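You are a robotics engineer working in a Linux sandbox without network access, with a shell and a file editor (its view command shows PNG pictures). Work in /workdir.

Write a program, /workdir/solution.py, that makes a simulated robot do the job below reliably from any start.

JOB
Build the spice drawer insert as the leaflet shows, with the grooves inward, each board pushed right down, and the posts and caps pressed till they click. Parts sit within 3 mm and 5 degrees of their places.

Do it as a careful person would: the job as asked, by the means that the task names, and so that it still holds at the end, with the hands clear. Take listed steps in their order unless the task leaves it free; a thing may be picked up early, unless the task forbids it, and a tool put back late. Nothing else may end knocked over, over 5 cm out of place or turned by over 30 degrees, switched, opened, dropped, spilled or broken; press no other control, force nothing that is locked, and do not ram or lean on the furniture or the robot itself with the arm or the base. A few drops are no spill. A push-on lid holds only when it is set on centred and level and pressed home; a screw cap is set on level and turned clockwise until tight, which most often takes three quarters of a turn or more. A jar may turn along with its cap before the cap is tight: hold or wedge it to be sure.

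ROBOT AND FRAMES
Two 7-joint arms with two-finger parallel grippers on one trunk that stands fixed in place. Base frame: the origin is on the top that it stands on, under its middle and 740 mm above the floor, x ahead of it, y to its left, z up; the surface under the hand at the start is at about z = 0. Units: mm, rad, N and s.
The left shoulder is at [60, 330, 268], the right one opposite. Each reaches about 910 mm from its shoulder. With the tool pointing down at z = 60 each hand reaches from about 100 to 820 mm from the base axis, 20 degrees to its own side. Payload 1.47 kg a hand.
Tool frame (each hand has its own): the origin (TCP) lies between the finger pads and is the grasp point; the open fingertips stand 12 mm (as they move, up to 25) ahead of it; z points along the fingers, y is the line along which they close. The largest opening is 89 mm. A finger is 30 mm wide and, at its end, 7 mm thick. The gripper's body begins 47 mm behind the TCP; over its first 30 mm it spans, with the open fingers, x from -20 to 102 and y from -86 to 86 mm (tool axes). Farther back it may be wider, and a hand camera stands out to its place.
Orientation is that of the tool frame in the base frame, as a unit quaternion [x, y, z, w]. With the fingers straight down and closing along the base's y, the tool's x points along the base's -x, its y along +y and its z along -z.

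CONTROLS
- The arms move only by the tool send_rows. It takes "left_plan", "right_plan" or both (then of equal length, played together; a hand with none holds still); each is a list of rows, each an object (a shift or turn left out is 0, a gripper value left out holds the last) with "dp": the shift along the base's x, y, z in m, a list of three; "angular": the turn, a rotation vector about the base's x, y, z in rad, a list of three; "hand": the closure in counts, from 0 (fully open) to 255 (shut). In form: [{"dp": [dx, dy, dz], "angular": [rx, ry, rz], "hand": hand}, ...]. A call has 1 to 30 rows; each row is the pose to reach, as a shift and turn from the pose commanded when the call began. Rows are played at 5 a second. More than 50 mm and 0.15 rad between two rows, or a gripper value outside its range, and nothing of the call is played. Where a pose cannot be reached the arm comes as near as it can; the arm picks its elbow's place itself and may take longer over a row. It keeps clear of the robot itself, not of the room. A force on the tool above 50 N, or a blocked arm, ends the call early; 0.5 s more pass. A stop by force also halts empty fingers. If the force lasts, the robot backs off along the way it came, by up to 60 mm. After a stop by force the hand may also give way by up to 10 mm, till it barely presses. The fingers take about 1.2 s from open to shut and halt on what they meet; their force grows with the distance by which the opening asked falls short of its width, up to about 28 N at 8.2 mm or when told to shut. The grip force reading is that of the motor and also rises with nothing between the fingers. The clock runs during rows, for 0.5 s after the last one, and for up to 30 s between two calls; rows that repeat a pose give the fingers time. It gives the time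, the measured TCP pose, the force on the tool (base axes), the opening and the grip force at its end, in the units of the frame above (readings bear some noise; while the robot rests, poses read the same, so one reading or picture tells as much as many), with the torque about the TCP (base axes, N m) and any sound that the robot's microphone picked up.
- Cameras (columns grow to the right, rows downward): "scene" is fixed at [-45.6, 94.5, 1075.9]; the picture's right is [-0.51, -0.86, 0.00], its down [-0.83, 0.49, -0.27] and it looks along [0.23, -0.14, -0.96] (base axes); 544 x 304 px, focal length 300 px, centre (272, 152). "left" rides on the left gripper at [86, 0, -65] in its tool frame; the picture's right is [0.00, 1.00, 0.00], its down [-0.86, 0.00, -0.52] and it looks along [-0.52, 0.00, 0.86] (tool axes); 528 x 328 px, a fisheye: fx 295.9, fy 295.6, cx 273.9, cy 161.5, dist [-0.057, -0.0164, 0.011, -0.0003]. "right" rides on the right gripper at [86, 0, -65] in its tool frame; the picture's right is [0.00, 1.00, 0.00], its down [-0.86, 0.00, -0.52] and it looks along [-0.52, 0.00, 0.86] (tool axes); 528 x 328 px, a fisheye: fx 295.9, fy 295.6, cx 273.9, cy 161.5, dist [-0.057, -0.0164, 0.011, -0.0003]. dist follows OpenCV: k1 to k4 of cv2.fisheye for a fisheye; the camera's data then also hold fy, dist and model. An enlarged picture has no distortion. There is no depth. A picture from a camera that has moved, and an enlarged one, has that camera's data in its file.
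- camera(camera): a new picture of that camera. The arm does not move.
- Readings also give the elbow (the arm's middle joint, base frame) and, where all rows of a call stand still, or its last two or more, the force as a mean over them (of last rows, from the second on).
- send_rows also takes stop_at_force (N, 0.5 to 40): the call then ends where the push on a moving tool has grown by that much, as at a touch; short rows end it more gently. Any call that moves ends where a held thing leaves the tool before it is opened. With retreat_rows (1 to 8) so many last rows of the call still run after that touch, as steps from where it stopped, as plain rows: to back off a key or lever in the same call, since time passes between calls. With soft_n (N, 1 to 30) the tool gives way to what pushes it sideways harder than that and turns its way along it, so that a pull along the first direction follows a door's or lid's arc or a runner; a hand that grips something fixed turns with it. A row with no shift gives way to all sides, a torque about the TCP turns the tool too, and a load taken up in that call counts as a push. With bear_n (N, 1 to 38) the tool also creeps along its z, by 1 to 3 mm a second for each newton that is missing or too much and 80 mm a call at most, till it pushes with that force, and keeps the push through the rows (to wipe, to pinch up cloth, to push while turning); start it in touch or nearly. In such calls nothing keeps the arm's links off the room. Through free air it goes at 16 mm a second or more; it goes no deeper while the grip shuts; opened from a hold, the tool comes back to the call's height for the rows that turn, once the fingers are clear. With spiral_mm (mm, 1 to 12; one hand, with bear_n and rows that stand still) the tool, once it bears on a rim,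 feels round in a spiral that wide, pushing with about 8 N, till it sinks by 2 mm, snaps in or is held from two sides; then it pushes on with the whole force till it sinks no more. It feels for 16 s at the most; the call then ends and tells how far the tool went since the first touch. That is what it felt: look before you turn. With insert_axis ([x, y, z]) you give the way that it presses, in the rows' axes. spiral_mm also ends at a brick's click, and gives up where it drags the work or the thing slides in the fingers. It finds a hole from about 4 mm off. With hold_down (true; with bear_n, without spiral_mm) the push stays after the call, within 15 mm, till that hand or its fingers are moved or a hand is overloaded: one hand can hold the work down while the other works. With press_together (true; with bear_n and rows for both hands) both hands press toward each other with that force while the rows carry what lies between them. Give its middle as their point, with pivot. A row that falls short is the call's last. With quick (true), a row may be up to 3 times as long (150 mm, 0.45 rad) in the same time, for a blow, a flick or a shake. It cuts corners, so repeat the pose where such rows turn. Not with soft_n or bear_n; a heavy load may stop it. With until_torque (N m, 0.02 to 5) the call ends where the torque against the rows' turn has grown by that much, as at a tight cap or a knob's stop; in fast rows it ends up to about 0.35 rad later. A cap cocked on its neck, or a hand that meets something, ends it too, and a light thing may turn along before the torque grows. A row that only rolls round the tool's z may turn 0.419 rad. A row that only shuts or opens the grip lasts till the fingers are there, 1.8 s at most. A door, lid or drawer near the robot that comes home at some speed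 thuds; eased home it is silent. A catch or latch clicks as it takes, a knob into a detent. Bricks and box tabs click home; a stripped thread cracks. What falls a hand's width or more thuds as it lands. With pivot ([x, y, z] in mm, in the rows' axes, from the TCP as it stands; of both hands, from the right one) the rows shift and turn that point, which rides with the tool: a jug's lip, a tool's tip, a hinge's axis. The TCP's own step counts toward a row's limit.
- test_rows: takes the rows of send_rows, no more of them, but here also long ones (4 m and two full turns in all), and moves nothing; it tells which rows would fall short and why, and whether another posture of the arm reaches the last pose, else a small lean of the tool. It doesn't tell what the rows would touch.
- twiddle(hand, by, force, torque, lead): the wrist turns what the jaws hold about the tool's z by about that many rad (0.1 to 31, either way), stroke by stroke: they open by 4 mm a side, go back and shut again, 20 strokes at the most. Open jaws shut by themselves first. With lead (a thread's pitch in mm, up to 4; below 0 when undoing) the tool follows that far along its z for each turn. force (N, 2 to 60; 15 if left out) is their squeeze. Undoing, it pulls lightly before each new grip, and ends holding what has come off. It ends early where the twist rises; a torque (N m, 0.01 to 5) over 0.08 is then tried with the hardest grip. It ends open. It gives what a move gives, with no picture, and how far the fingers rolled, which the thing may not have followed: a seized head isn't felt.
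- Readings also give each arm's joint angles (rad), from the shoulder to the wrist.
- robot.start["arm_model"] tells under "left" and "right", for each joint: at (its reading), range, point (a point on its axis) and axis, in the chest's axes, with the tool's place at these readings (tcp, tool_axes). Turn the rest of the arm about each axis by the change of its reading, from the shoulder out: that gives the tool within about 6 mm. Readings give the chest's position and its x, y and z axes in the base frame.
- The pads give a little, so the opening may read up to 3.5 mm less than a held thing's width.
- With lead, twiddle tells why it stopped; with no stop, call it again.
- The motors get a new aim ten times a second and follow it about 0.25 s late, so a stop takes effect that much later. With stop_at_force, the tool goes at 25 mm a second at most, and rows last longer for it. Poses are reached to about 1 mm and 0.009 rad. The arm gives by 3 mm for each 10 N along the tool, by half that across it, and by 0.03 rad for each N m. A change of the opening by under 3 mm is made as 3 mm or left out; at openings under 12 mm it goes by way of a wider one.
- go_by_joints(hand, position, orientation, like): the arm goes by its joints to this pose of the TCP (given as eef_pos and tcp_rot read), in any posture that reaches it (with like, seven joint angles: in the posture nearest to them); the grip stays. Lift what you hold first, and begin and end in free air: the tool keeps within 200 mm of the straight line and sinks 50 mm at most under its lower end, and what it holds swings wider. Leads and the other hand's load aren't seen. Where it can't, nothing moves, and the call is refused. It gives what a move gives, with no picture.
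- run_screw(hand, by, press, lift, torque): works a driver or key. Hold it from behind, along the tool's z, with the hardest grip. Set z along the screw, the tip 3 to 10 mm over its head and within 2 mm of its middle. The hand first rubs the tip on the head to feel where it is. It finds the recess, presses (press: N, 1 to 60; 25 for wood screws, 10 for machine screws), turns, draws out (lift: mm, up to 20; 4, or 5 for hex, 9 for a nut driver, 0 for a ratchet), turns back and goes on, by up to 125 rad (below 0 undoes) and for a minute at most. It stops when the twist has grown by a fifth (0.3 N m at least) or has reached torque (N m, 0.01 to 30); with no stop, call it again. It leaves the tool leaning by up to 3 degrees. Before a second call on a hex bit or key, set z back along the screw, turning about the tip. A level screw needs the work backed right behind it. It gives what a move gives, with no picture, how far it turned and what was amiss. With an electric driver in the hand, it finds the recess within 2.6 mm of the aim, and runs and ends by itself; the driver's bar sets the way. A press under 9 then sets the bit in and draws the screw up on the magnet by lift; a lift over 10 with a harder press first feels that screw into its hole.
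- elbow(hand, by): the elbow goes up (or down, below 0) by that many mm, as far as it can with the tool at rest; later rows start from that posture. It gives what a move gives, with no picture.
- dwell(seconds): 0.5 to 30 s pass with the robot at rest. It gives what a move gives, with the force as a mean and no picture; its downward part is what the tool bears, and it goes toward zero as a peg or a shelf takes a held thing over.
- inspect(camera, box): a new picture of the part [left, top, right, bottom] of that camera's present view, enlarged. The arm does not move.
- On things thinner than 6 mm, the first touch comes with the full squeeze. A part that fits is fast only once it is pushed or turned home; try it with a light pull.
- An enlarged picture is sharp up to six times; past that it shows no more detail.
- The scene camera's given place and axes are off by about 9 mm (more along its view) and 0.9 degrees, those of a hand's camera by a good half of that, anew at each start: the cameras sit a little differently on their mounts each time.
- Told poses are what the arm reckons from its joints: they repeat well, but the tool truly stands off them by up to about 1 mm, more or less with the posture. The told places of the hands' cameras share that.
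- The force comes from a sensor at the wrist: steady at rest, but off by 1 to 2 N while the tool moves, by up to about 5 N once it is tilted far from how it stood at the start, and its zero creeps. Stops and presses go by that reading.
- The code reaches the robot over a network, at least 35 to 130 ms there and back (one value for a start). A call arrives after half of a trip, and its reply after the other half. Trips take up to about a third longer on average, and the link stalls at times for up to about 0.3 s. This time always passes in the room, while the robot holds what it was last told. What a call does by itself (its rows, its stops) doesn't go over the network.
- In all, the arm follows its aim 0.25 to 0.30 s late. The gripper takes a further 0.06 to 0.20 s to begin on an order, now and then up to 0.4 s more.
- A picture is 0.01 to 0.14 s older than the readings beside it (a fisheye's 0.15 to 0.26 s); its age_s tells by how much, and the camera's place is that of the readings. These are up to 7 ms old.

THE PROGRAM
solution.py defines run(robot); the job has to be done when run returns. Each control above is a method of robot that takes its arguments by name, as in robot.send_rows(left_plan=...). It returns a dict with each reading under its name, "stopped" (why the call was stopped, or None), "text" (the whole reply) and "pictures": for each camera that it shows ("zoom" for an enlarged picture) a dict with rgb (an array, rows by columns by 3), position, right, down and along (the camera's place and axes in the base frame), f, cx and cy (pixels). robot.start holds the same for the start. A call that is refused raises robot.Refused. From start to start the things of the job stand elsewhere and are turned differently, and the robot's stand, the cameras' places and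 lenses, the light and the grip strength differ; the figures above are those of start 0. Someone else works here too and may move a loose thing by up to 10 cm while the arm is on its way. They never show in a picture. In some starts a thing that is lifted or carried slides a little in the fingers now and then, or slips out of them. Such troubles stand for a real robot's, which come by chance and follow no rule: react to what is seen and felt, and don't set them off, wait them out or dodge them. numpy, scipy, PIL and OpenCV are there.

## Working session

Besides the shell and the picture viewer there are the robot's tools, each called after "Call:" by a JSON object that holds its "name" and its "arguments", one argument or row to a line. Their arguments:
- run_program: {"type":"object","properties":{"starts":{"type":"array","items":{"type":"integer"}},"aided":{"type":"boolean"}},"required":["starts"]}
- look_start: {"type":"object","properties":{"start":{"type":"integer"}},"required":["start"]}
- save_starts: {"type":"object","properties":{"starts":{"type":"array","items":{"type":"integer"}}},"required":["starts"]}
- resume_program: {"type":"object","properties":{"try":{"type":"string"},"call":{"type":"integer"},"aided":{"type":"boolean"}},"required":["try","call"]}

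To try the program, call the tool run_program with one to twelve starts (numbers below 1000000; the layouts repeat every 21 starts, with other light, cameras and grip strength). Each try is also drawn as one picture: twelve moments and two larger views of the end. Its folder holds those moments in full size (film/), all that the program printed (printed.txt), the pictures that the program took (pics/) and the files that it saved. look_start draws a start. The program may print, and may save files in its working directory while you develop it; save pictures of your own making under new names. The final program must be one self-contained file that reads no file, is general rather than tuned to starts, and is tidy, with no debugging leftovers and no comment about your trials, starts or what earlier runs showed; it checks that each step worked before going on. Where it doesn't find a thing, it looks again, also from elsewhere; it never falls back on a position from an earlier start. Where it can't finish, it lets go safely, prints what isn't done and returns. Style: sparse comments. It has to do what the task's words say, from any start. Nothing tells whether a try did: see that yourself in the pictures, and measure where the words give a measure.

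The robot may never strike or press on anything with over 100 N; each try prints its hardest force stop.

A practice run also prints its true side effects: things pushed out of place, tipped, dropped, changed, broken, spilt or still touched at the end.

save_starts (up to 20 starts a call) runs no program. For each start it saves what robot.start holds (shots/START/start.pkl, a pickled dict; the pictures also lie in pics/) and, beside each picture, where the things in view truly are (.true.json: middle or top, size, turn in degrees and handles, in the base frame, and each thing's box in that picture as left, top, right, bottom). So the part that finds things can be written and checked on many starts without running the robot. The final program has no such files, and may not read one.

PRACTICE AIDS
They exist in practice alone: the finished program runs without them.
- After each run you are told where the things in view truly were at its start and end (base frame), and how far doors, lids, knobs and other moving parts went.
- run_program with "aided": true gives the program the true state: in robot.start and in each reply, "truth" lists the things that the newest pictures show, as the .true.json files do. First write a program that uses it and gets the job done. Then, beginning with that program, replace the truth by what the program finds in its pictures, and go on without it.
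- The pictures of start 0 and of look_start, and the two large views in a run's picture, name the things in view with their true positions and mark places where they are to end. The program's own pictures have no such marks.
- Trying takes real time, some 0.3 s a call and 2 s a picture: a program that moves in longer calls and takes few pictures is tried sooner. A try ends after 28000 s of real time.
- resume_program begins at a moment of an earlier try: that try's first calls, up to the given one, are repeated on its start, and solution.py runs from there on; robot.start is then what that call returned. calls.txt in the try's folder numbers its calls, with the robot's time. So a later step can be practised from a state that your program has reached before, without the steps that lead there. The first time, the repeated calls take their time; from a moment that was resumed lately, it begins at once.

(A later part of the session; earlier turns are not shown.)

```bash
cd /workdir && sed -n 330,640p src/f_job.py
```

```text
                self.move(self.state + STRIDE * down)
                strides -= 1
            log('rests', end, self.state, round(self.bears(end), 1), round(self.bears(-end), 1))
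            strides = max(strides, 1)
        return False

    def abut(self):
        """Slides the first end up to its groove's floor and eases it off again; gives where the board's middle is best."""
        while (self.force - self.arm.force) @ self.seat[:3, 0] < 1.5:
            if self.state @ ALONG > 5.5:
                raise Trouble('a board found no groove')
            self.move(self.state + 1.2 * ALONG)
        log('abut', self.state, (self.force - self.arm.force) @ self.seat[:3, :3])
        floor, side = self.state @ ALONG, self.arm.load.kind.grooves
        self.move(self.state - (1.2 if side else 2.4) * ALONG)
        return floor - 1.2 if side else 0.3 * (floor - 4.2)

    def run(self):
        """Gives the tool's goal once both ends are in."""
        along = -1.2
        for _ in range(3):
            self.move(self.state - 12 * DEPTH, along * ALONG - 12 * (DEPTH + DIP), along * ALONG - 6 * DEPTH - 12 * DIP)
            if not self.probe(1, ACROSS, DEPTH, 5):
                along -= 2.4
                continue
            if self.bears(-1) > 1.3:
                break
            middle = self.abut()
            if self.probe(-1, SKEW, DIP, 5):
                self.move(self.state * (1 - ALONG) + middle * ALONG)
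                return self.tool(self.state * (ALONG + ACROSS + SKEW) + RIM * DEPTH)
            along = self.state @ ALONG + 2
        raise Trouble('a board did not enter its grooves')


# ---------------------------------------------------------------- the job

STEPS = ([(STANDING, flat(x, y, 0, -11)) for x, y in SOCKETS]
         + [(LONG_SIDE, flat(0, y, 180 * (y > 0), 55)) for y in (95, -95)]
         + [(SHORT_SIDE, flat(x, 0, 90 * np.sign(x), 55)) for x in (135, -135)]
         + [(LONG_DIVIDER, flat(0, y, 0, 50)) for y in (31.7, -31.7)]
         + [(SHORT_DIVIDER, flat(x, 0, 90, 50)) for x in (0, 67.5, -67.5)]
         + [(CAP, flat(x, y, 0, 56)) for x, y in SOCKETS])

TURNS = (0, 0, 0, 20, -20, 10, -10, 0, 15, -15)
RUBS = list(itertools.product((1.2, 2.2, 3.4, 4.6), (0, 180)))
HOPS = 1.2 * np.array([(1, 0), (-1, 0), (0, 1), (0, -1), (2, 0), (-2, 0), (1, 1), (-1, -1), (1, -1), (-1, 1)])

Choice = collections.namedtuple('Choice', 'cost tool part tag')


class Job(Bench):
    """Takes the parts to their seats, one by one."""

    def __init__(self, robot):
        super().__init__(robot)
        self.tried, self.ready, self.settled = collections.Counter(), False, np.eye(4)

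    def ranked(self, arm, relief, items, grip, opening):
        """The items, (cost, pose of the part, tag), at which the hand fits, the cheapest first."""
        choices = [Choice(cost + arm.strain(T @ grip), T @ grip, T, tag) for cost, T, tag in items]
        choices = [c._replace(cost=c.cost + relief.crowding(arm.points(c.tool, opening))) for c in choices if c.cost < np.inf]
        return sorted((c for c in choices if c.cost < np.inf), key=lambda c: c.cost)

    def holds(self, arm, relief, sources, grasp):
        """The ranked ways to use the grasp on one of the sources with nothing else between the jaws."""
        between = grid((-15, 16, -grasp.opening / 2, grasp.opening / 2), 3.0, tip_reach(grasp.opening) - 4)
        return [c for c in self.ranked(arm, relief, sources, grasp.pose, grasp.opening)
                if not (isinstance(c.tag.kind, Fallen) and inside(apply(c.tool, between), self.boxes(but=c.tag)).any())]

    @staticmethod
    def mark(arm, grasp):
        return arm.name, *np.round(grasp.pose[:3, 3] / 3)

    def plan(self, things, targets):
        """The arm, the thing and the grasp with which it is best taken to one of the targets, or None."""
        relief, kind, options, leads = self.relief(), things[0].kind, [], {}
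        sources = [(thing.doubt, thing.pose @ turn, thing) for thing in things for turn in kind.turns]
        for arm, grasp in itertools.product(self.arms, kind.grasps):
            picks = self.holds(arm, relief, sources, grasp)
            cost = grasp.cost + kind.hands[arm.name] + 3 * self.tried[self.mark(arm, grasp)]
            options.append((cost, arm, grasp, picks, picks and self.ranked(arm, relief, targets, grasp.pose, grasp.width + 9)))
        for _ in range(80):
            options = [option for option in options if option[3] and option[4]]
            if not options:
                break
            _c, arm, grasp, picks, places = min(options, key=lambda o: o[0] + o[3][0].cost + o[4][0].cost)
            self.park(self.arms[arm is self.left])
            if arm.wound():
                self.home(arm)
            key = picks[0].tool.tobytes() + arm.aim.tobytes()
            if key not in leads:
                leads[key] = self.approach(arm, picks[0].tool, grasp.opening, None, relief)
            if not leads[key]:
                del picks[0]
            elif not self.approach(arm, places[0].tool, grasp.width + 9, Thing(kind, inv(grasp.pose)), relief, leads[key]):
                del places[0]
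            else:
                thing = picks[0].tag
                thing.pose = picks[0].part
                log('plan', arm.name, kind.name, _, np.round([_c, picks[0].cost, places[0].cost], 1), np.round(picks[0].tool[:2, 3]), np.round(wrist_angles(picks[0].tool)), np.round(wrist_angles(places[0].tool)))
                return arm, thing, grasp
        return None

    def choose(self, kind, targets):
        """A plan for a part of the kind, which is first dragged into the open if need be."""
        things = [thing for thing in self.loose if thing.kind is kind]
        for k in range(3 if things else 0):
            choice = self.plan(things, targets)
            if choice:
                return choice
            if k == 2 or not any(self.drag(thing) for thing in things):
                break
        raise Stuck(f'no {kind.name} can be taken')

    def pick(self, kind, targets):
        """Lifts a part of the kind so that it can be brought to one of the targets; gives the arm."""
        if self.busy():
            return self.busy()
        for _ in range(8):
            arm, thing, grasp = self.choose(kind, targets)
            T, mark = thing.pose @ grasp.pose, self.mark(arm, grasp)
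            yaw, lean, _ = wrist_angles(T)
            self.tried[mark] += 1
            if kind is not LYING or lean > 0 or not self.visit(arm, view_pose(thing.pose[:3, 3], 190, yaw, 10), self.relief()):
                self.above(arm, T, 70 if isinstance(kind, Small) else 105, OPEN, grasp.opening)
            expected, seen = thing.pose, self.examine(arm, thing)
            if seen is None:
                self.loose.remove(thing)
                raise Lost(f'a {kind.name} is not where it was')
            thing.pose, T = seen, seen @ grasp.pose
            if not near(seen, expected, 8, 12):
                self.tried[mark] -= 1
            elif self.approach(arm, T, grasp.opening, None, self.relief()):
                break
        else:
            raise Lost(f'a {kind.name} does not show clearly')
        arm.open_to(grasp.opening)
        if not near(arm.aim, T, 120, 15):
            self.go(arm, moved(T, dz=HOVER))
        self.loose.remove(thing)
        self.grasp(arm, thing, grasp)
        self.tried[mark] -= 1
        arm.follow([moved(arm.aim, dz=30)], 8)
        return arm

    def grasp(self, arm, thing, grasp, **options):
        """Goes down on the thing and shuts the fingers on it."""
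        T = thing.pose @ grasp.pose
        arm.follow([moved(T, dz=42)])
        arm.follow([T], 5, stop_at_force=6)
        if not near(arm.pose, T, 3, 2):
            raise Lost(f'the fingers met something on the way to a {thing.kind.name}')
        pose = frame((inv(arm.pose) @ T)[:3, 3]) @ inv(grasp.pose)
        arm.shut(**options)
        log('grip', thing.kind.name, round(grasp.width, 1), arm.width, (inv(arm.pose) @ T)[:3, 3], arm.force)
        if not -4.5 - grasp.slack < arm.width - grasp.width < 1.5 + grasp.slack:
            raise Lost(f'the fingers did not close on a {thing.kind.name}')
        arm.load = Thing(thing.kind, moved(pose, dy=-pose[1, 3]))

    def touch(self, arm, thing, points, depth, shift=(0, 0, 0)):
        """Takes the shut fingertips to a point on the thing, or up to a depth below it, with room for the shift.

        Gives the tool pose that has them at that point.
        """
        others, tips = self.relief(but=thing), []
        for (k, point), yaw, lean in itertools.product(enumerate(points), range(0, 360, 15), (0, 10, -10, 20, -20)):
            T = frame(point, wrist(yaw, lean)) @ frame((14 * np.sign(lean), 0, -TIP))
            if arm.strain(T) < np.inf:
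                P = arm.points(T, 0)
                tips.append((k / 2 + abs(lean) / 4 + others.crowding(P) + others.crowding(P + shift), moved(T, dz=8), T))
        goal = self.hover(arm, tips, np.eye(4), 0, 35, 0).tag
        arm.shut()
        self.lower(arm, moved(goal, dz=-depth), 4)
        return goal

    def ways_out(self, thing, headings, lengths):
        """The shifts, by their headings from the thing's own, that nothing blocks; first those after which it is best taken.

        A lying post would roll if it went far to the side.
        """
        kind, relief, P, ways = thing.kind, self.relief(but=thing), skin(thing.boxes(), 6) + (0, 0, 2), []
        for heading, length in itertools.product(headings, lengths):
            shift = rot('z', yaw_of(thing.pose) + heading) @ (length, 0, 0)
            blocked = [(relief.depths(P + t * shift, 2) > 0).mean() for t in (0, 0.4, 0.7, 1)]
            if max(blocked) < blocked[0] + 0.03 and not (kind is LYING and length * abs(np.sin(np.radians(heading))) > 31):
                poses = [(0, moved(thing.pose, *shift) @ turn, thing) for turn in kind.turns[::3]]
                ease = min((choice.cost + grasp.cost for arm, grasp in itertools.product(self.arms, kind.grasps[::1 + len(kind.grasps) // 50])
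                            for choice in self.holds(arm, relief, poses, grasp)), default=30)
                room = min(self.room(thing.pose[:3, 3] + shift, relief), 150)
                ways.append((ease - room / 10 + length / 30 + 8 * self.tried['drag', heading], heading, shift))
        return [way[1:] for way in sorted(ways, key=lambda way: way[0])]

    def drag(self, thing):
        """Moves a part with the shut fingertips to where a hand can take it more easily; False if there is no such way.

        What lies flat is pulled along under them, and a board that stands or leans is pushed by its end.
        """
        kind, (middle, half) = thing.kind, thing.boxes()[0]
        pushed = not isinstance(kind, Small) and not (isinstance(kind, Fallen) and kind.flat and kind.square)
        ways = self.ways_out(thing, (0, 180), (65,)) if pushed else self.ways_out(thing, range(0, 360, 30), (25, 55, 85))
        arms = sorted(self.arms, key=lambda arm: abs(norm(middle[:3, 3] - arm.shoulder) - 480))
        for (heading, shift), arm in itertools.product(ways[:3] if self.tried['drag'] < 5 else [], arms):
            if pushed:
                points = apply(middle, [((half[0] + 22) * (1 if heading else -1), 0, z) for z in (0, -8, 8, -15, 15)])
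            else:
                points = apply(thing.pose, summit(kind) + [(x * half[0], y, 0) for x in (0, 0.5, -0.5) for y in (0, 4, -4)])
            try:
                self.touch(arm, thing, points, -2 if pushed else 10, shift * (1 + 0.1 * pushed))
            except Trouble:
                self.withdraw()
                continue
            log('drag', kind.name, thing.pose[:3, 3], pushed, heading, shift)
            self.tried.update(['drag', ('drag', heading)])
            with contextlib.suppress(Short):
                if pushed:
                    arm.follow([moved(arm.aim, *(1.1 * shift))], 5, stop_at_force=12)
                else:
                    arm.send([arm.aim] * 2, bear_n=8)
                    arm.follow([moved(arm.aim, *shift)], 4, bear_n=8)
            log('dragged', arm.pose[:3, 3], arm.force)
            arm.follow([moved(arm.aim, *(-0.05 * shift * pushed + (0, 0, 5)))])
            arm.rise(55)
            thing.pose = moved(thing.pose, *shift)
            return True
        return False

    @staticmethod
    def room(point, relief):
        """How far the point is from all that rises above a finger's reach, with low things counting as farther off."""
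        P = grid(around(frame(point), 150), 6.0, point[2]).reshape(-1, 3)
        heights = relief.depths(P, 2)
        return np.min(norm(P - point) * (1 + 60 / heights.clip(1)), where=heights > 3, initial=150)

    def hover(self, arm, targets, grip, opening, height, hand=None):
        """Takes the hand to a height above the target that suits best, and gives that choice."""
        relief = self.relief()
        self.park(self.arms[arm is self.left])
        for _ in range(2):
            choices = self.ranked(arm, relief, targets, grip, opening)
            for choice in choices[:12] + choices[12::len(choices) // 12 + 1]:
                if self.approach(arm, choice.tool, opening, arm.load, relief):
                    self.above(arm, choice.tool, height, hand, hand)
                    arm.clicked = False
                    return choice
            self.home(arm)
        raise Trouble(f'the {arm.name} hand cannot get to its place')

    def bring(self, arm, targets, height):
        return self.hover(arm, targets, inv(arm.load.pose), arm.width + 9, height).tag

    def seats(self, kind, seat):
        return [(0, self.base @ seat @ turn, seat @ turn) for turn in kind.turns]

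    def spots(self, kind, near_to, count, cork=True):
        """Free places for a part, each in twelve turns: on the cork or on the table, whichever is wished for first."""
        relief, body = self.relief(), skin(posed(kind.rest, kind.body), 8)
        body = np.concatenate([body + (x, y, 2) for x, y in rect(18, 18)] + [body + (0, 0, 2)])
        inner = [self.base @ flat(x, y) for y in (0, 45, -45) for x in (0, 50, -50, 85, -85)]
        outer = sorted((flat(x, y) for x in range(180, 520, 40) for y in range(-660, 330, 40)), key=lambda T: norm(gap(T, near_to)[0]))
        poses = (T @ flat(0, 0, yaw) for T in (inner + outer if cork else outer + inner) for yaw in range(0, 360, 30))
        free = (T @ kind.rest for T in poses if relief.depth(apply(T, body * (1, 1, 0) + (0, 0, 2)), 2) < 0)
        return list(itertools.islice(free, count))

    def places(self, kind, near_to):
        """Targets for setting a part down as it is."""
        spots = self.spots(kind, near_to, 300, cork=isinstance(kind, Small))
        return [(k / 24, T, resting(kind, T)) for k, T in enumerate(spots)]

    def align(self, arm, seat, height):
        """Brings the load to a height above its seat, going by what the camera shows; gives the tool's final goal."""
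        for _ in range(3):
            view, load = arm.look(), arm.load
            if not self.track(view.without(load)):
                raise Lost('the base is not where it was')
            if load.kind in BOARDS:
                T, share = fit([view], load.kind.held, view.tool @ load.pose, LEVEL, (3, 1.5, 0.8, 0.5))
                log('in hand', *gap(load.pose, inv(view.tool) @ T) * np.array([[1], [1000]]), round(share, 2), data=(load.kind.name, load.pose))
                if share > 0.6:
                    load.pose = inv(view.tool) @ T
            load.doubt = 1
            goal = self.base @ seat @ inv(load.pose)
            d, w = gap(arm.pose, moved(goal, dz=height))
            log('align', d, 1000 * w)
            if np.abs(d).max() > 3:
                arm.follow([at_height(goal, arm.aim[2, 3])], 15)
                if arm.follow([moved(goal, dz=height)], 5, stop_at_force=3):
                    raise Trouble(f'a {load.kind.name} met something above its seat')
                continue
            step = np.r_[d, w] * (np.abs(np.r_[d, w]) > (0.75, 0.75, 3, 0.007, 0.007, 0.0055))
            if not step.any():
                break
            arm.send([nudged(arm.aim, step)])
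        return moved(arm.aim, dz=goal[2, 3] - arm.pose[2, 3])

    def lower(self, arm, goal, force):
        """Goes down toward the goal until something resists; gives the height that is left."""
        arm.follow([moved(goal, dz=-2)], 5, stop_at_force=force)
        log('lower', round(arm.pose[2, 3] - goal[2, 3], 1), arm.force, arm.torque, arm.clicked)
        return arm.pose[2, 3] - goal[2, 3]

    def rub(self, arm, middle, radius, start):
        """Rubs the load round a circle on what it rests on."""
        middle = at_height(middle, arm.pose[2, 3] - 3)
        arm.send([middle] + [moved(middle, *(rot('z', start + a) @ (radius, 0, 0))) for a in range(0, 361, 30)] + [middle])
        log('rub', radius, round(middle[2, 3] + 3 - arm.pose[2, 3], 1), arm.force)

    def sink(self, arm, kind, goal):
        """Lowers a post or a cap to its catch, rubbing it round in growing circles while it rests on the rim."""
        for k, (radius, start) in enumerate(RUBS):
            height = self.lower(arm, goal, 5)
```

```bash
cd /workdir && sed -n 640,925p src/f_job.py
```

```text
            height = self.lower(arm, goal, 5)
            if height < kind.rim - 3.5 or arm.clicked:
                return True
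            if height > kind.rim + 3:
                break
            goal = goal if k else at_height(arm.aim, goal[2, 3])
            self.rub(arm, goal, radius, start)
        return False

    def slide(self, arm, goal, axes):
        """Lowers a board in its grooves. From each ledge that it comes to rest on, it hops to the sides until it passes."""
        height, k = self.lower(arm, goal, 8), 0
        while height > 18 and k < len(HOPS):
            aside = moved(goal, *(axes[:, :2] @ HOPS[k]))
            lifted = at_height(aside, arm.pose[2, 3] + 3)
            arm.send([at_height(arm.aim, lifted[2, 3]), lifted, lifted])
            log('hop', HOPS[k])
            ledge, height, k = height, self.lower(arm, aside, 8), k + 1
            if height < ledge - 5:
                goal, k = aside, 0
        return height <= 18

    def yielded(self, arm, dz, drift=np.zeros(2)):
        """Moves up or down a little, against a drift or a force to the side, so that what is pressed stays upright."""
        side = arm.force[:2] / 2.5 * (np.abs(arm.force[:2]) > 2) - drift * (np.abs(drift) > 1)
        arm.send([moved(arm.aim, *side.clip(-1.2, 1.2), dz)])

    def press(self, arm, force, lowest):
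        """Presses down in steps, up to the force or a click."""
        start = arm.pose
        for _ in range(20):
            if arm.clicked or arm.force[2] > force - 2 or arm.pose[2, 3] < lowest:
                break
            try:
                self.yielded(arm, -np.clip((force - arm.force[2]) / 8, 1.2, 2.2), gap(start, arm.pose)[0][:2])
            except Trouble:
                if not arm.clicked:
                    raise
            log('press', round(arm.pose[2, 3], 1), arm.force, arm.clicked, gap(start, arm.pose)[0][:2])

    def release(self, arm, height=70):
        arm.load = None
        for _ in range(3):
            if arm.force[2] > 8:
                self.yielded(arm, (arm.force[2] - 3) / 5)
        arm.open_to(min(arm.width + 9.5, OPEN))
        arm.rise(height)

    def put_down(self, arm, targets=None):
        """Sets the load down on one of the targets, or as it is on a free place close by."""
        kind = arm.load.kind
        choice = self.hover(arm, targets or self.places(kind, arm.pose), inv(arm.load.pose), arm.width + 9, 45)
        if self.lower(arm, moved(choice.tool, dz=-18), 2.5) > 55:
            raise Trouble(f'a {kind.name} met something on its way down')
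        if not isinstance(kind, Small):
            self.press(arm, 10, choice.tool[2, 3] - 20)
        if isinstance(kind, Fallen) and kind.inverted:
            self.release(arm, 12)
            arm.follow([moved(arm.aim, *(35 * arm.aim[:3, 1] + (0, 0, 12)))], 5, hand=40)
            raise Lost(f'a {kind.name} that was upside down has been laid flat')
        self.loose.append(choice.tag)
        self.release(arm)

    def hand_over(self, giver):
        """Turns a board that is held by its edges upright in the air, where the other hand takes it by its faces."""
        taker, board, held = self.arms[giver is self.left], giver.load.kind.board, giver.load.pose @ giver.load.kind.straight
        point = np.array([390, -230 * giver.side, 220])
        out = np.degrees(np.arctan2(*(point - giver.shoulder)[1::-1]))
        self.go(giver, max((frame(point, wrist(out - roll, 0, roll)) for roll in (90, -90)), key=lambda T: (T @ held)[2, 2]))
        thing = astray(board, giver.pose @ held)
        grasps = [Grasp(abs(x) / 30, pinch((x, 0, board.height - 10), yaw, 0), board.width, 28, 1)
                  for x in np.arange(-70, 71, 10) for yaw in (0, 180) if norm(apply(thing.pose, (x, 0, 0))[:2] - point[:2]) > 58]
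        try:
            giver.parked = True
            grasp = self.hover(taker, [(g.cost, thing.pose @ g.pose, g) for g in grasps], np.eye(4), 28, 110, 28).tag
        finally:
            giver.parked = False
        self.grasp(taker, thing, grasp, soft_n=4)
        giver.load = None
        giver.open_to(giver.width + 20)
        giver.follow([giver.aim @ frame((0, 0, -100))], 14)
        return taker

    def recover(self, thing):
        """Takes up a board that lies astray and sets it down upright, or at least flat in the open."""
        kind = thing.kind
        arm = self.pick(kind, [(0, moved(thing.pose, dz=80), None)])
        if kind.flat and kind.square and arm.width > kind.board.height - 5 and self.tried['hand over'] < 3:
            self.tried['hand over'] += 1
            arm = self.hand_over(arm)
        self.put_down(arm)

    def stand_post(self):
        """Lifts a lying post and stands it on the base's cork, or lays it there if the hand cannot turn it up."""
        targets = [(k / 50, T @ LYING.upright, Thing(STANDING, T)) for k, T in enumerate(self.spots(STANDING, self.base, 36))]
        targets += [(20, T, Thing(LYING, T)) for T in self.spots(LYING, self.base, 12)]
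        self.put_down(self.pick(LYING, targets), targets)

    def level(self, arm):
        """Rests a board on a flat place, which levels it in the fingers, and lets go if it has slid far in them."""
        kind = arm.load.kind
        choice = self.hover(arm, [(k / 12, T, None) for k, T in enumerate(self.spots(kind, arm.pose, 72))],
                            inv(arm.load.pose), arm.width + 9, 45)
        self.lower(arm, moved(choice.tool, dz=-6), 7)
        for _ in range(3):
            self.press(arm, 16, choice.tool[2, 3] - 12)
        if arm.force[2] < 9:
            raise Trouble('a board did not come to rest')
        held = arm.pose @ arm.load.pose
        T = flat(held[0, 3], held[1, 3], yaw_of(held), choice.part[2, 3])
        log('levelled', round(held[2, 3] - T[2, 3], 1))
        if abs(held[2, 3] - T[2, 3]) > 6:
            self.loose.append(Thing(kind, T, doubt=-5))
            return self.release(arm)
        arm.load = Thing(kind, inv(arm.pose) @ T)
        arm.rise(20)

    @contextlib.contextmanager
    def fitting(self, arm, thing):
        """Lists the thing as fitted once it has left the fingers; one that slips out may well have dropped into its seat."""
        try:
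            yield
        finally:
            if not arm.load:
                self.fitted.append(thing)

    def fit_board(self, kind, seat):
        if self.busy() and self.busy().load.doubt:
            self.level(self.busy())
        arm = self.pick(kind, self.seats(kind, seat))
        thing = Thing(kind, self.bring(arm, self.seats(kind, seat), 95), doubt=1)
        goal = self.align(arm, thing.pose, 70)
        goal = Entry(arm, goal).run()
        with self.fitting(arm, thing):
            if not self.slide(arm, goal, (self.base @ thing.pose)[:3, :3]):
                raise Trouble(f'a {kind.name} stuck on its way down')
            self.press(arm, 14, goal[2, 3] - 4)
            thing.doubt = abs(arm.pose[2, 3] - goal[2, 3]) > 1.2 or arm.force[2] < 8
            self.release(arm)

    def fit_small(self, kind, seat):
        """Presses a post into its socket, or a cap onto its post."""
        arm = self.busy()
        if arm and arm.load.doubt:
            self.put_down(arm)
        for _ in range(4):
            if kind is STANDING and not any(thing and thing.kind is kind for thing in self.loose + [arm.load for arm in self.arms]):
                self.stand_post()
        arm = self.pick(kind, self.seats(kind, seat))
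        thing = Thing(kind, self.bring(arm, self.seats(kind, seat), kind.rim + 45), doubt=3)
        with self.fitting(arm, thing):
            goal = self.align(arm, thing.pose, kind.rim + 4)
            if not self.sink(arm, kind, goal):
                raise Trouble(f'a {kind.name} did not go in')
            self.press(arm, 40, goal[2, 3] - kind.give)
            if not arm.clicked and arm.force[2] < 5:
                raise Lost(f'a {kind.name} found no seat')
            self.release(arm)
            thing.doubt *= not arm.clicked

    def press_home(self, thing):
        """Presses a part that may not be home with the shut fingertips, which also feel whether it is there at all."""
        arm, kind, board = self.right, thing.kind, thing.kind in BOARDS
        goal = self.touch(arm, thing, apply(self.base @ thing.pose, [summit(kind)]), 0)
        seated = arm.pose[2, 3] < goal[2, 3] + 6 or not board and self.sink(arm, kind, goal)
        touched = arm.aim
        if seated:
            self.press(arm, 22 if board else 47, goal[2, 3] - 4)
        height, force = arm.pose[2, 3] - goal[2, 3], arm.force[2]
        log('home', kind.name, round(height, 1), force, arm.clicked)
        arm.follow([touched], 4)
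        arm.rise(60)
        if not arm.clicked and (not seated or force < 10):
            self.tried['miss'] += 1
            if self.tried['miss'] % 2 == 0:
                self.fitted.remove(thing)
            raise Lost(f'a {kind.name} was not felt on its seat')
        if not arm.clicked and (height > 2.5 or force < (18 if board else 42)):
            raise Trouble(f'a {kind.name} is not home')
        thing.doubt = 0 if arm.clicked else thing.doubt - 1

    def make_room(self):
        """Slides the base a little where a corner lies too close to the arm's column."""
        arm, relief = self.right, Relief(self.ground, [b for thing in self.loose for b in thing.boxes()])
        rim = skin([box((-150, -110, 6), (150, 110, 6))], 5)
        rim = rim[~within(np.eye(4), rim, 149, 109)]

        def worth(T):
            room = norm(apply(T, np.c_[SOCKETS, np.zeros(4)])[:, :2] - arm.shoulder[:2]).min()
            return min(room, 150) - 0.1 * norm(gap(self.base, T)[0]) - 0.3 * abs(wrap(yaw_of(T) - yaw_of(self.base)))

        poses = [moved(self.base @ flat(0, 0, yaw), dx, dy) for yaw in range(-18, 19, 3)
                 for dx in range(-36, 37, 4) for dy in range(-36, 37, 4) if np.hypot(dx, dy) <= 36]
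        for T in sorted(poses, key=worth, reverse=True):
            if worth(T) < worth(self.base) + 10:
                return
            if relief.depth(apply(T, rim), 6) < 0 and relief.depth(apply(T, rim * (1, 1, 2)), 12) < 0 and all(
                    relief.depth(apply(blend(self.base, T, t), rim), 2) < 0 for t in (0.5, 0.75)):
                break
        log('slide', round(worth(self.base)), round(worth(T)), gap(self.base, T))
        hands = [frame(self.base[:3, 3] + (0, 0, tip_reach(OPEN)), wrist(yaw)) for yaw in range(-180, 180, 30)]
        relief = self.relief()
        hand = min(hands, key=lambda H: sum(arm.strain(Q) + relief.crowding(arm.points(moved(Q, dz=3), OPEN)) for Q in (H, T @ inv(self.base) @ H)))
        self.go(arm, moved(hand, dz=12), OPEN)
        self.lower(arm, moved(hand, dz=-3), 3)
        arm.send([arm.aim] * 3, bear_n=20)
        arm.follow([T @ inv(self.base) @ arm.aim], 4, 0.03, bear_n=20)
        self.base = self.settled = T
        arm.follow([moved(arm.aim, dz=30)], 8)
        self.find_base(self.tour(arm, [view_pose(T[:3, 3], 330, -100, 24)]))
        log('slid', gap(T, self.base), round(worth(self.base)))

    def withdraw(self):
        """Lifts the hands out of whatever they were doing, the empty one first."""
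        for arm in sorted(self.arms, key=lambda arm: arm.load is not None):
            if not arm.parked:
                if not arm.load:
                    arm.open_to(min(arm.width + 10, OPEN))
                arm.rise(np.clip((170 if arm.load else 330) - arm.aim[2, 3], 5, 90))

    def persist(self, action):
        """Does the action, and after a setback looks round as need be and does it again."""
        lost = False
        for k, turn in enumerate(TURNS):
            try:
                if k:
                    self.withdraw()
                if lost or k % 3 == 0 < k and self.ready:
                    self.take_stock(turn)
                if k % 4 == 0 < k and self.busy():
                    self.put_down(self.busy())
                return action(turn)
            except Trouble as why:
                print('setback:', why)
                log('SETBACK', why)
                trouble, lost = why, isinstance(why, Lost) and self.ready
        raise trouble

    def step(self):
        if self.fitted and self.fitted[-1].doubt:
            return self.press_home(self.fitted[-1])
        for thing in [self.busy().load] if self.busy() else self.loose[:]:
            if isinstance(thing.kind, Fallen):
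                with contextlib.suppress(Stuck):
                    return self.recover(thing)
        if len(self.fitted) < 8 and not self.busy() and not near(self.base, self.settled, 15, 5):
            self.settled = self.base
            self.make_room()
        kind, seat = STEPS[len(self.fitted)]
        (self.fit_board if kind in BOARDS else self.fit_small)(kind, seat)
        self.tried.clear()

    def undone(self):
        return STEPS[sum(not thing.doubt for thing in self.fitted):]

    def build(self):
        if not self.ready:
            self.wake()
            self.persist(self.get_to_know)
        self.ready = True
        for _ in range(4 * len(STEPS)):
            if self.undone():
                self.persist(lambda _: self.step())

    def finish(self):
        """Sets down what is still held, takes the hands away and says what is left to do."""
        for action in (self.withdraw, lambda: self.busy() and self.put_down(self.busy()),
                       lambda: self.park(self.left), lambda: self.park(self.right)):
            with contextlib.suppress(Trouble):
                action()
        left = collections.Counter(kind.name for kind, _ in self.undone())
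        print('not fitted: ' + ', '.join(f'{n} x {name}' for name, n in left.items()) if left else 'the insert is built')


def run(robot):
    job = Job(robot)
    try:
        job.build()
    except Trouble as why:
        print('gave up:', why)
        log('TROUBLE', why)
    job.finish()
```

```bash
cd /workdir && cat src/c_parts.py src/e_room.py
```

```text
# ---------------------------------------------------------------- the parts

LEVEL = (0, 1, 5)
SOCKETS = np.array([(135, 95), (-135, 95), (-135, -95), (135, -95)], float)
BASE_TOP = 12.0
BASE_BODY = [box((-150, -110, -BASE_TOP), (150, 110, 0)), box((-128, -88, -1), (128, 88, 0))]

BASE_EDGES = Outline('bright').loop(rect(150, 110), 0, 5, trim=2).loop(rect(128, 88), 0.3, 5, -1, trim=2)
for corner in SOCKETS:
    BASE_EDGES.loop(rect(6.4, 6.4, *corner), 0, 2.2, -1, trim=2)

Grasp = collections.namedtuple('Grasp', 'cost pose width opening slack', defaults=[0])


def spot_base(view, walled=False):
    kind, z, a, b = ('wood', BASE_TOP + 55, 139, 99) if walled else ('pale', BASE_TOP, 150, 110)
    found = scan(view, kind, (-60, 700, -560, 200), 5.0, z, [rect(a, b)], [rect(a + 19, b + 19)], range(0, 180, 3), 100)
    return at_height(found[0][1], BASE_TOP) if found and found[0][0] > 0.45 else None


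def pinch(point, yaw, lean):
    """The tool pose that has the middle of the pads at the point."""
    R = wrist(yaw, lean)
    return frame(point - 12 * R[:, 2], R)


def low_pinch(x, yaw, lean, tip=TIP):
    """The tool pose that takes a low thing at x with the pads' ends, just clear of what it lies on."""
    R = wrist(yaw, lean)
    T = frame((x, 0, 0) - R @ (-9 * np.clip(lean / 30, -1, 1), 0, tip - 7), R)
    return moved(T, dz=1.5 - apply(T, (-16 * np.sign(lean), 0, tip))[2])


class Thing:
    def __init__(self, kind, pose, doubt=0):
        self.kind, self.pose, self.doubt = kind, pose, doubt

    def boxes(self, T=np.eye(4)):
        return posed(T @ self.pose, self.kind.body)


def summit(kind):
    """The middle of the top of a part, in its own frame."""
    P = skin(kind.body, 3)
    return P[P[:, 2] > P[:, 2].max() - 1].mean(0)


class Board:
    """A kind of board. Its frame lies in the middle of the top edge, with x along it and y out of the grooved face."""
    hands = dict(left=4, right=0)

    def __init__(self, name, length, thick, height, holds, grooves=(), slots=(), slotted=1):
        self.name, self.length, self.width, self.height = name, length, thick, height
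        self.grooves, self.slots, self.slotted = grooves, slots, slotted
        a, b = length / 2, thick / 2
        self.body = [box((-a, -b, -height), (a, b, 0))]
        self.rest = frame((0, 0, height))
        self.turns = [flat(0, 0, yaw) for yaw in ((0,) if grooves else (0, 180))]
        self.grasps = [Grasp(cost + abs(lean) / 5, flat(0, 0, yaw) @ pinch((-x, 0, -10), 0, lean), thick, thick + 16)
                       for cost, x in holds for lean in (0, 15, -15, 30) for yaw in ((0, 180) if grooves else (0,))]
        self.map = 'bright' if grooves else 'timber'
        self.plain = Outline(self.map).loop(rect(a, b), 0, 4, trim=1, skip=(1, 3)).loop(rect(a, b), 0, 0.5, trim=1, skip=(0, 2))
        self.edges = Outline(self.map)
        ends = [-a] + [x + s * 4.2 for x in slots for s in (-1, 1) if slotted > 0] + [a]
        for x0, x1 in zip(ends[::2], ends[1::2]):
            top = rect((x1 - x0) / 2, b, (x0 + x1) / 2)
            self.edges.loop(top, 0, 0.6, trim=1, skip=(0, 2)).loop(top, 0, 2.5, trim=1, skip=(1, 2, 3) if grooves else (1, 3))
        if grooves:
            ends = [-a] + [x + s * 4.2 for x in grooves for s in (-1, 1)] + [a]
            for x0, x1 in zip(ends[::2], ends[1::2]):
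                self.edges.line((x0, b, 0), (x1, b, 0), (0, -1, 0), 2.5, 1)
            for x in grooves:
                self.edges.loop(rect(4.2, 1.5, x, b - 1.5), 0, 0.4, -1, trim=0.7, skip=(2,))
        self.sparse = Outline(self.map).loop(rect(a, b), 0, 8, trim=8, skip=(1, 3))
        for x in grooves:
            self.sparse.loop(rect(4.2, 1.5, x, b - 1.5), 0, 1, -1, trim=0.5, skip=(0, 2))
        self.held = copy.copy(self.edges)
        self.held.kind = 'colour'

    def steps(self, view, T, shifts, margin):
        """How much the top's colour changes at either end, for each shift along the board; nan where an end is hidden."""
        x = np.add.outer(shifts, np.outer((1, -1), self.length / 2 + np.array([-6 - margin, -3 - margin, -margin, margin, 14, 18])))
        P = apply(T, x[..., None] * (1, 0, 0))
        colours = view.sample(view['colour'], view.px(P))
        steps = norm(colours[:, :, 3:] - np.median(colours[:, :, :3], 2, keepdims=True)).min(2)
        return np.where(view.shows(P, 3).all(2), steps, np.nan)

    def spot(self, view, strip):
        """The pose of a board whose top is that strip, or None."""
        line = grid((-70, 70, 0, 1), 4.0, 0.0)
        if (view.mean('redness', apply(strip, line)) < 0.37) != bool(self.grooves):
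            return None
        shifts = np.arange(60 - self.length / 2, self.length / 2 - 60)
        steps = gaussian_filter1d(np.nan_to_num(self.steps(view, strip, shifts, 2.0).min(1)), 1.5)
        return self.measure(view, strip @ frame((shifts[steps.argmax()], 0, 0)), 0.83) if steps.max() > 0.1 else None

    def measure(self, view, T, least=0.6):
        """The pose of the upright board, turned so that its grooves fit, or None."""
        T, _ = fit([view], self.plain if self.grooves else self.edges, T, LEVEL, (4, 2, 1.2))
        if self.grooves:
            notches = 0.0
            for x, s in itertools.product(self.grooves, (1, -1)):
                notch = grid((x - 1.5, x + 1.6, s * 2.7 - 0.5, s * 2.7 + 0.6), 0.5, 0.0)
                before, at, after = (view.mean('bright', apply(T, notch + (dx, 0, 0))) for dx in (-9, 0, 9))
                notches += s * np.nan_to_num(before + after - 2 * at)
            if abs(notches) < 0.5:
                return None
            T = T @ flat(0, 0, 0 if notches > 0 else 180)
        T, share = fit([view], self.edges, T, LEVEL, (2.5, 1.5, 1))
        steps = self.steps(view, T, [0], 3.5)
        return T if share > least and (steps > 0.12).any() and not (steps < 0.12).any() else None


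LONG_SIDE = Board('long side', 256, 8, 55, ((0, 0), (2, 25), (2, -40)), grooves=(-67.5, 0, 67.5))
SHORT_SIDE = Board('short side', 176, 8, 55, ((0, 12), (2, 35), (3, -20)), grooves=(-31.7, 31.7))
LONG_DIVIDER = Board('long divider', 266, 5, 50, ((0, 0), (2, 25)), slots=(-67.5, 0, 67.5))
SHORT_DIVIDER = Board('short divider', 186, 5, 50, ((0, 8), (2, 0)), slots=(-31.7, 31.7), slotted=-1)
BOARDS = LONG_SIDE, SHORT_SIDE, LONG_DIVIDER, SHORT_DIVIDER


def spot_strips(view, known):
    """Frames on long narrow strips of wood at the height of a board's top, other than the known boxes."""
    P = grid(view.area, 2.0, 52.0)
    image = view.sample(view['timber'], view.px(P))
    image = cv2.morphologyEx(cv2.GaussianBlur(image, (0, 0), 0.7), cv2.MORPH_TOPHAT, np.ones((7, 7)))
    free = cv2.erode((view.shows(P) & ~hidden(view.eye, P, known, 2)).astype(np.uint8), np.ones((5, 5)))
    image = np.sqrt(image) * free * view.sample(view['wood'], view.px(P))
    size, peaks, strips = int(norm(image.shape)), [], []
    for yaw in range(180):
        M = cv2.getRotationMatrix2D((image.shape[1] / 2, image.shape[0] / 2), yaw, 1)
        M[:, 2] += (size - np.array(image.shape[::-1])) / 2
        scores, back = cv2.blur(cv2.warpAffine(image, M, (size, size)), (81, 3)), cv2.invertAffineTransform(M)
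        peaks += [(scores[v, u], yaw, *(P[0, 0, :2] + 2 * back @ (u, v, 1))) for v, u in enumerate(scores.argmax(1)) if scores[v, u] > 0.2]
    for _, yaw, x, y in sorted(peaks, reverse=True):
        if len(strips) < 12 and not any(within(T, (x, y, 0), 130, 14) for T in strips):
            strips.append(flat(x, y, yaw, 52))
    return strips


def spot_boards(view, base, known, kinds):
    """The upright boards of those kinds that the view shows."""
    found = []
    for strip, kind in itertools.product(spot_strips(view, known) if kinds else (), kinds):
        z = kind.height + base[2, 3] * within(base, strip[:3, 3], 150, 110)
        T = kind.spot(view, moved(strip, *((strip[:3, 3] - view.eye) * (z - 52) / (52 - view.eye[2]))))
        if T is not None:
            found.append(Thing(kind, T))
    return found


class Small:
    """A post or a cap in one of its attitudes. Its frame lies under its middle, on what it rests on."""
    hands, rest = dict(left=3, right=0), np.eye(4)

    def spot(self, view, area, floor=0.0, count=6, res=2.0, yaws=None):
        found = scan(view, self.map, area, res, floor + self.top, self.cores, self.rims, yaws or self.yaws, self.apart, count)
        return [(score, at_height(T, floor)) for score, T in found if score > self.least]

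    def corners(self, T, grow):
        return apply(T, skin([(B, half + grow) for B, half in self.body], 100))


class Standing(Small):
    """A post on its tenon."""
    name, map, width, top, apart, least = 'post', 'metal', 22, 67, 25, 0.45
    body = [box((-11, -11, 11), (11, 11, 67)), box((-6, -6, 0), (6, 6, 11)), box((-4, -4, 67), (4, 4, 75))]
    cores = [rect(4, 4)] + [rect(2.5, 2.5, x, y) for x in (8, -8) for y in (8, -8)]
    rims = [rect(2, 13, x, 0) for x in (16, -16)] + [rect(13, 2, 0, y) for y in (16, -16)]
    yaws, rim, give = range(0, 90, 10), 11, 8
    turns = [flat(0, 0, yaw) for yaw in range(0, 360, 90)]
    grasps = [Grasp(abs(lean) / 12, pinch((0, 0, 50), 0, lean), 22, 38) for lean in (0, 15, -15, 30, -30, 45)]
    edges = Outline('steel')
    for x, y in rect(7.85, 7.85):
        edges.loop(rect(2.9, 2.9, x, y), 67, 0.5, trim=1)

    def measure(self, view, T):
        T, _ = fit([view], self.edges, T, LEVEL, (2.5, 1.5, 1), posed(T, self.body[2:]))
        Q, share = fit([view], self.edges, T, (0, 1, 2, 5), (1, 1), posed(T, self.body[2:]))
        return None if share < 0.6 else Q if near(T, Q, 4, 3) else T


class Lying(Small):
    """A post on its side, with x toward its stud."""
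    name, map, width, top, apart, least = 'post', 'metal', 22, 20, 30, 0.6
    body = [box((-26, -11, 0), (29, 11, 22)), box((-37, -6, 5), (37, 6, 17))]
    cores = [rect(14, 10, x) for x in (-14, 14)]
    rims = [rect(30, 3, 0, y) for y in (22, -22)] + [rect(3, 14, x, 0) for x in (47, -47)]
    yaws = range(0, 180, 10)
    turns, hands = [np.eye(4)], dict(left=0.5, right=0)
    upright = frame((11, 0, 37), rot('y', -90))
    grasps = [Grasp(cost + extra, low_pinch(12, yaw, lean), 22, opening) for extra, opening in ((0, 42), (2, 32))
              for cost, yaw, lean in ((0, 180, -30), (1, 180, -22), (3, 180, -14), (1, 0, 52), (2, 0, 60), (2, 0, 45))]
    grasps += [Grasp(abs(lean) / 12 + extra, low_pinch(0, yaw, lean), 22, opening) for extra, opening in ((1, 42), (3, 32))
               for yaw, lean in ((0, 0), (180, 0), (0, 25), (180, 25), (180, 50), (180, 60), (0, -15), (0, -30))]
    grasps += [Grasp(6 + abs(lean) / 12, low_pinch(0, yaw, lean, tip_reach(75)), 75, 87)
               for yaw in (90, -90) for lean in (0, 15, -15, 30, -30, -36, 45, 55, 62)]
    edges = Outline('steel').loop(rect(5.5, 5.6, -31.5), 16.8, 0.5, trim=1, skip=(1,))
    for y in (7.85, -7.85):
        edges.loop(rect(27.4, 2.9, 1.5, y), 22, 0.5, trim=1, skip=(0, 2))
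        edges.line((-25, np.sign(y) * 10.75, 22), (28, np.sign(y) * 10.75, 22), (0, -np.sign(y), 0), 2.5)

    def spot(self, view, *args):
        tenon = grid((-36, -29.9, -5, 5.1), 1.0, 14.0)
        return [(score, max((T, T @ flat(0, 0, 180)), key=lambda Q: np.nan_to_num(view.mean('steel', apply(Q, tenon)))))
                for score, T in super().spot(view, *args)]

    def measure(self, view, T):
        rails = [box((-24.5, -9, 0), (27.5, 9, 20))]
        fits = [fit([view], self.edges, Q, LEVEL, (4, 2.5, 1.5, 0.8, 0.6), posed(Q, rails)) for Q in (T, T @ flat(0, 0, 180))]
        (_, worse), (T, share) = sorted(fits, key=lambda f: f[1])
        return T if share > max(0.6, worse + 0.08) else None


class Cap(Small):
    name, map, width, top, apart, least = 'cap', 'black', 27, 11, 25, 0.5
    body = [box((-13, -13, 0), (13, 13, 15))]
    cores, rims, yaws, rim, give = [disc(11)], [disc(22)], (0,), 8, 3
    turns = [flat(0, 0, yaw) for yaw in range(0, 360, 15)]
    grasps = [Grasp(abs(lean) / 12 + extra, low_pinch(0, 0, lean), 27, opening)
              for extra, opening in ((0, 43), (2, 35)) for lean in (0, 15, -15, 30, -30, 45)]
    shape = np.concatenate([np.c_[disc(r, 48), np.full(48, z)] for r, z in ((13.5, 0), (13.5, 11), (10.5, 15))])

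    def measure(self, view, T):
        T, share = fit([view], silhouette('shade', self.shape, apply(inv(T), view.eye)), T, (0, 1), (4, 2.5, 1.5, 0.8))
        return T if share > 0.6 else None


STANDING, LYING, CAP = Standing(), Lying(), Cap()


# ---------------------------------------------------------------- room to move

ROOM = (-320, 960, -1000, 800)
POLE, WALL, TALL = (-15, 0), -790.0, 900.0
MARGINS = (2, 6, 12)


def floor_map(views, kind, P):
    """The highest value that any of the views shows at each point, and which points show at all."""
    values = np.array([np.where(view.shows(P, 3), view.sample(view[kind], view.px(P)), -1) for view in views]).max(0)
    return np.maximum(values, 0).astype(np.float32), values >= 0


def spot_leaflet(views, base):
    """The frame in the middle of the foot of the leaflet's stand, with x pointing behind it, or None."""
    T = None
    for res, yaws in ((6.0, np.arange(-60, 61, 4)), (3.0, np.arange(-3, 3.5, 0.75))):
        P = grid((0, 800, -800, 440) if T is None else around(T, 260), res, 2.0)
        table, seen = floor_map(views, 'table', P)
        seen &= ~within(base, P, 156, 116) & (np.abs(P[..., 0] - 300) < 350)
        cores = [rect(res, 70, res, y) for y in (-140, 0, 140)] + [rect(25, 200, 25)]
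        rims = [rect(1.5 * res, 210, -1.5 * res)] + [rect(20, res, 20, s * (210 + res)) for s in (1, -1)]
        found = match(1 - table, seen, P, cores, rims, yaws + (0 if T is None else yaw_of(T)), 50)
        if not found:
            return T
        T = found[0][1]
    return T


def ground_heights(arms, views=(), base=None):
    """Heights of the wall, the robot's feet and, as far as the views show them, the racks and the leaflet's stand."""
    P = grid(ROOM, 2.0, 0.0)
    heights = np.zeros(P.shape[:2], np.float32)
    if views:
        Q = grid(TABLE, 4.0, 5.0) + (1, 1, 0)
        racks = (floor_map(views, 'table', Q)[0] < 0.5) & (floor_map(views, 'wood', Q)[0] > 0.5) & ~within(base, Q, 156, 116)
        racks = cv2.morphologyEx(racks.repeat(2, 0).repeat(2, 1).astype(np.uint8), cv2.MORPH_OPEN, np.ones((3, 3)))
        heights[(TABLE[2] - ROOM[2]) // 2:, (TABLE[0] - ROOM[0]) // 2:][:racks.shape[0], :racks.shape[1]] = 20 * racks
        leaflet = spot_leaflet(views, base)
        if leaflet is not None:
            under = within(leaflet @ frame((97, 0, 0)), P, 99, 214)
            heights[under] = np.clip(12 + 1.75 * apply(inv(leaflet), P[under])[:, 0], 10, 268)
    for arm in arms:
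        heights[norm(P[..., :2] - arm.shoulder[:2]) < 63] = 180
    heights[norm(P[..., :2] - POLE) < 52] = 90
    heights[(norm(P[..., :2] - POLE) < 24) | (P[..., 1] < WALL)] = TALL
    return heights


class Relief:
    """The heights of all that stands on the table, widened by each of the margins."""

    def __init__(self, ground, boxes):
        tops, level = np.zeros_like(ground), [np.abs(T[2, :3]).max() > 0.999 for T, _ in boxes]
        for P in sorted((skin([b], 1000) for b in itertools.compress(boxes, level)), key=lambda P: P[:, 2].max()):
            hull = cv2.convexHull(np.round(8 * (P[:, :2] - ROOM[::2])).astype(np.int32))
            cv2.fillConvexPoly(tops, hull, P[:, 2].max(), shift=4)
        for P in (skin([b], 1.4) for b, is_level in zip(boxes, level) if not is_level):
            np.maximum.at(tops, self.cells(P, tops), P[:, 2])
        heights = np.maximum(ground, tops)
        self.maps = {m: cv2.dilate(heights, cv2.getStructuringElement(cv2.MORPH_ELLIPSE, (m + 1, m + 1))) for m in MARGINS}

    @staticmethod
    def cells(P, heights):
        return tuple(np.clip(np.round((P[:, 1::-1] - ROOM[2::-2]) / 2).astype(int), 0, np.array(heights.shape) - 1).T)

    def depths(self, P, margin):
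        """How far each point would have to rise to be clear."""
        return self.maps[margin][self.cells(P, self.maps[margin])] - P[:, 2]

    def depth(self, P, margin):
        return float(self.depths(P, margin).max())

    def crowding(self, P):
        """A cost for how tight the place of the points is; infinite where they don't fit."""
        return next((cost for margin, cost in zip(MARGINS[::-1], (0, 0.5, 3)) if self.depth(P, margin) < -0.5), np.inf)

    def over(self, poses, points):
        """The poses, raised so that the points of each pass over all that lies between, or None."""
        depths = np.array([[self.depth(P, margin) for margin in (12, 2)] for P in points])
        depths[:2] *= depths[:2] < (np.inf, 300)
        z = [T[2, 3] for T in poses] + np.maximum(np.where(depths[:, 0] < 300, *depths.T) + 15, 0)
        z = np.maximum(z, np.maximum(np.r_[z[1:], 0], np.r_[0, z[:-1]]) - 10)
        z = np.minimum(np.maximum.accumulate(z), np.maximum.accumulate(z[::-1])[::-1])
        return [at_height(T, height) for T, height in zip(poses, z)] + poses[-1:] if z.max() < 480 else None
```

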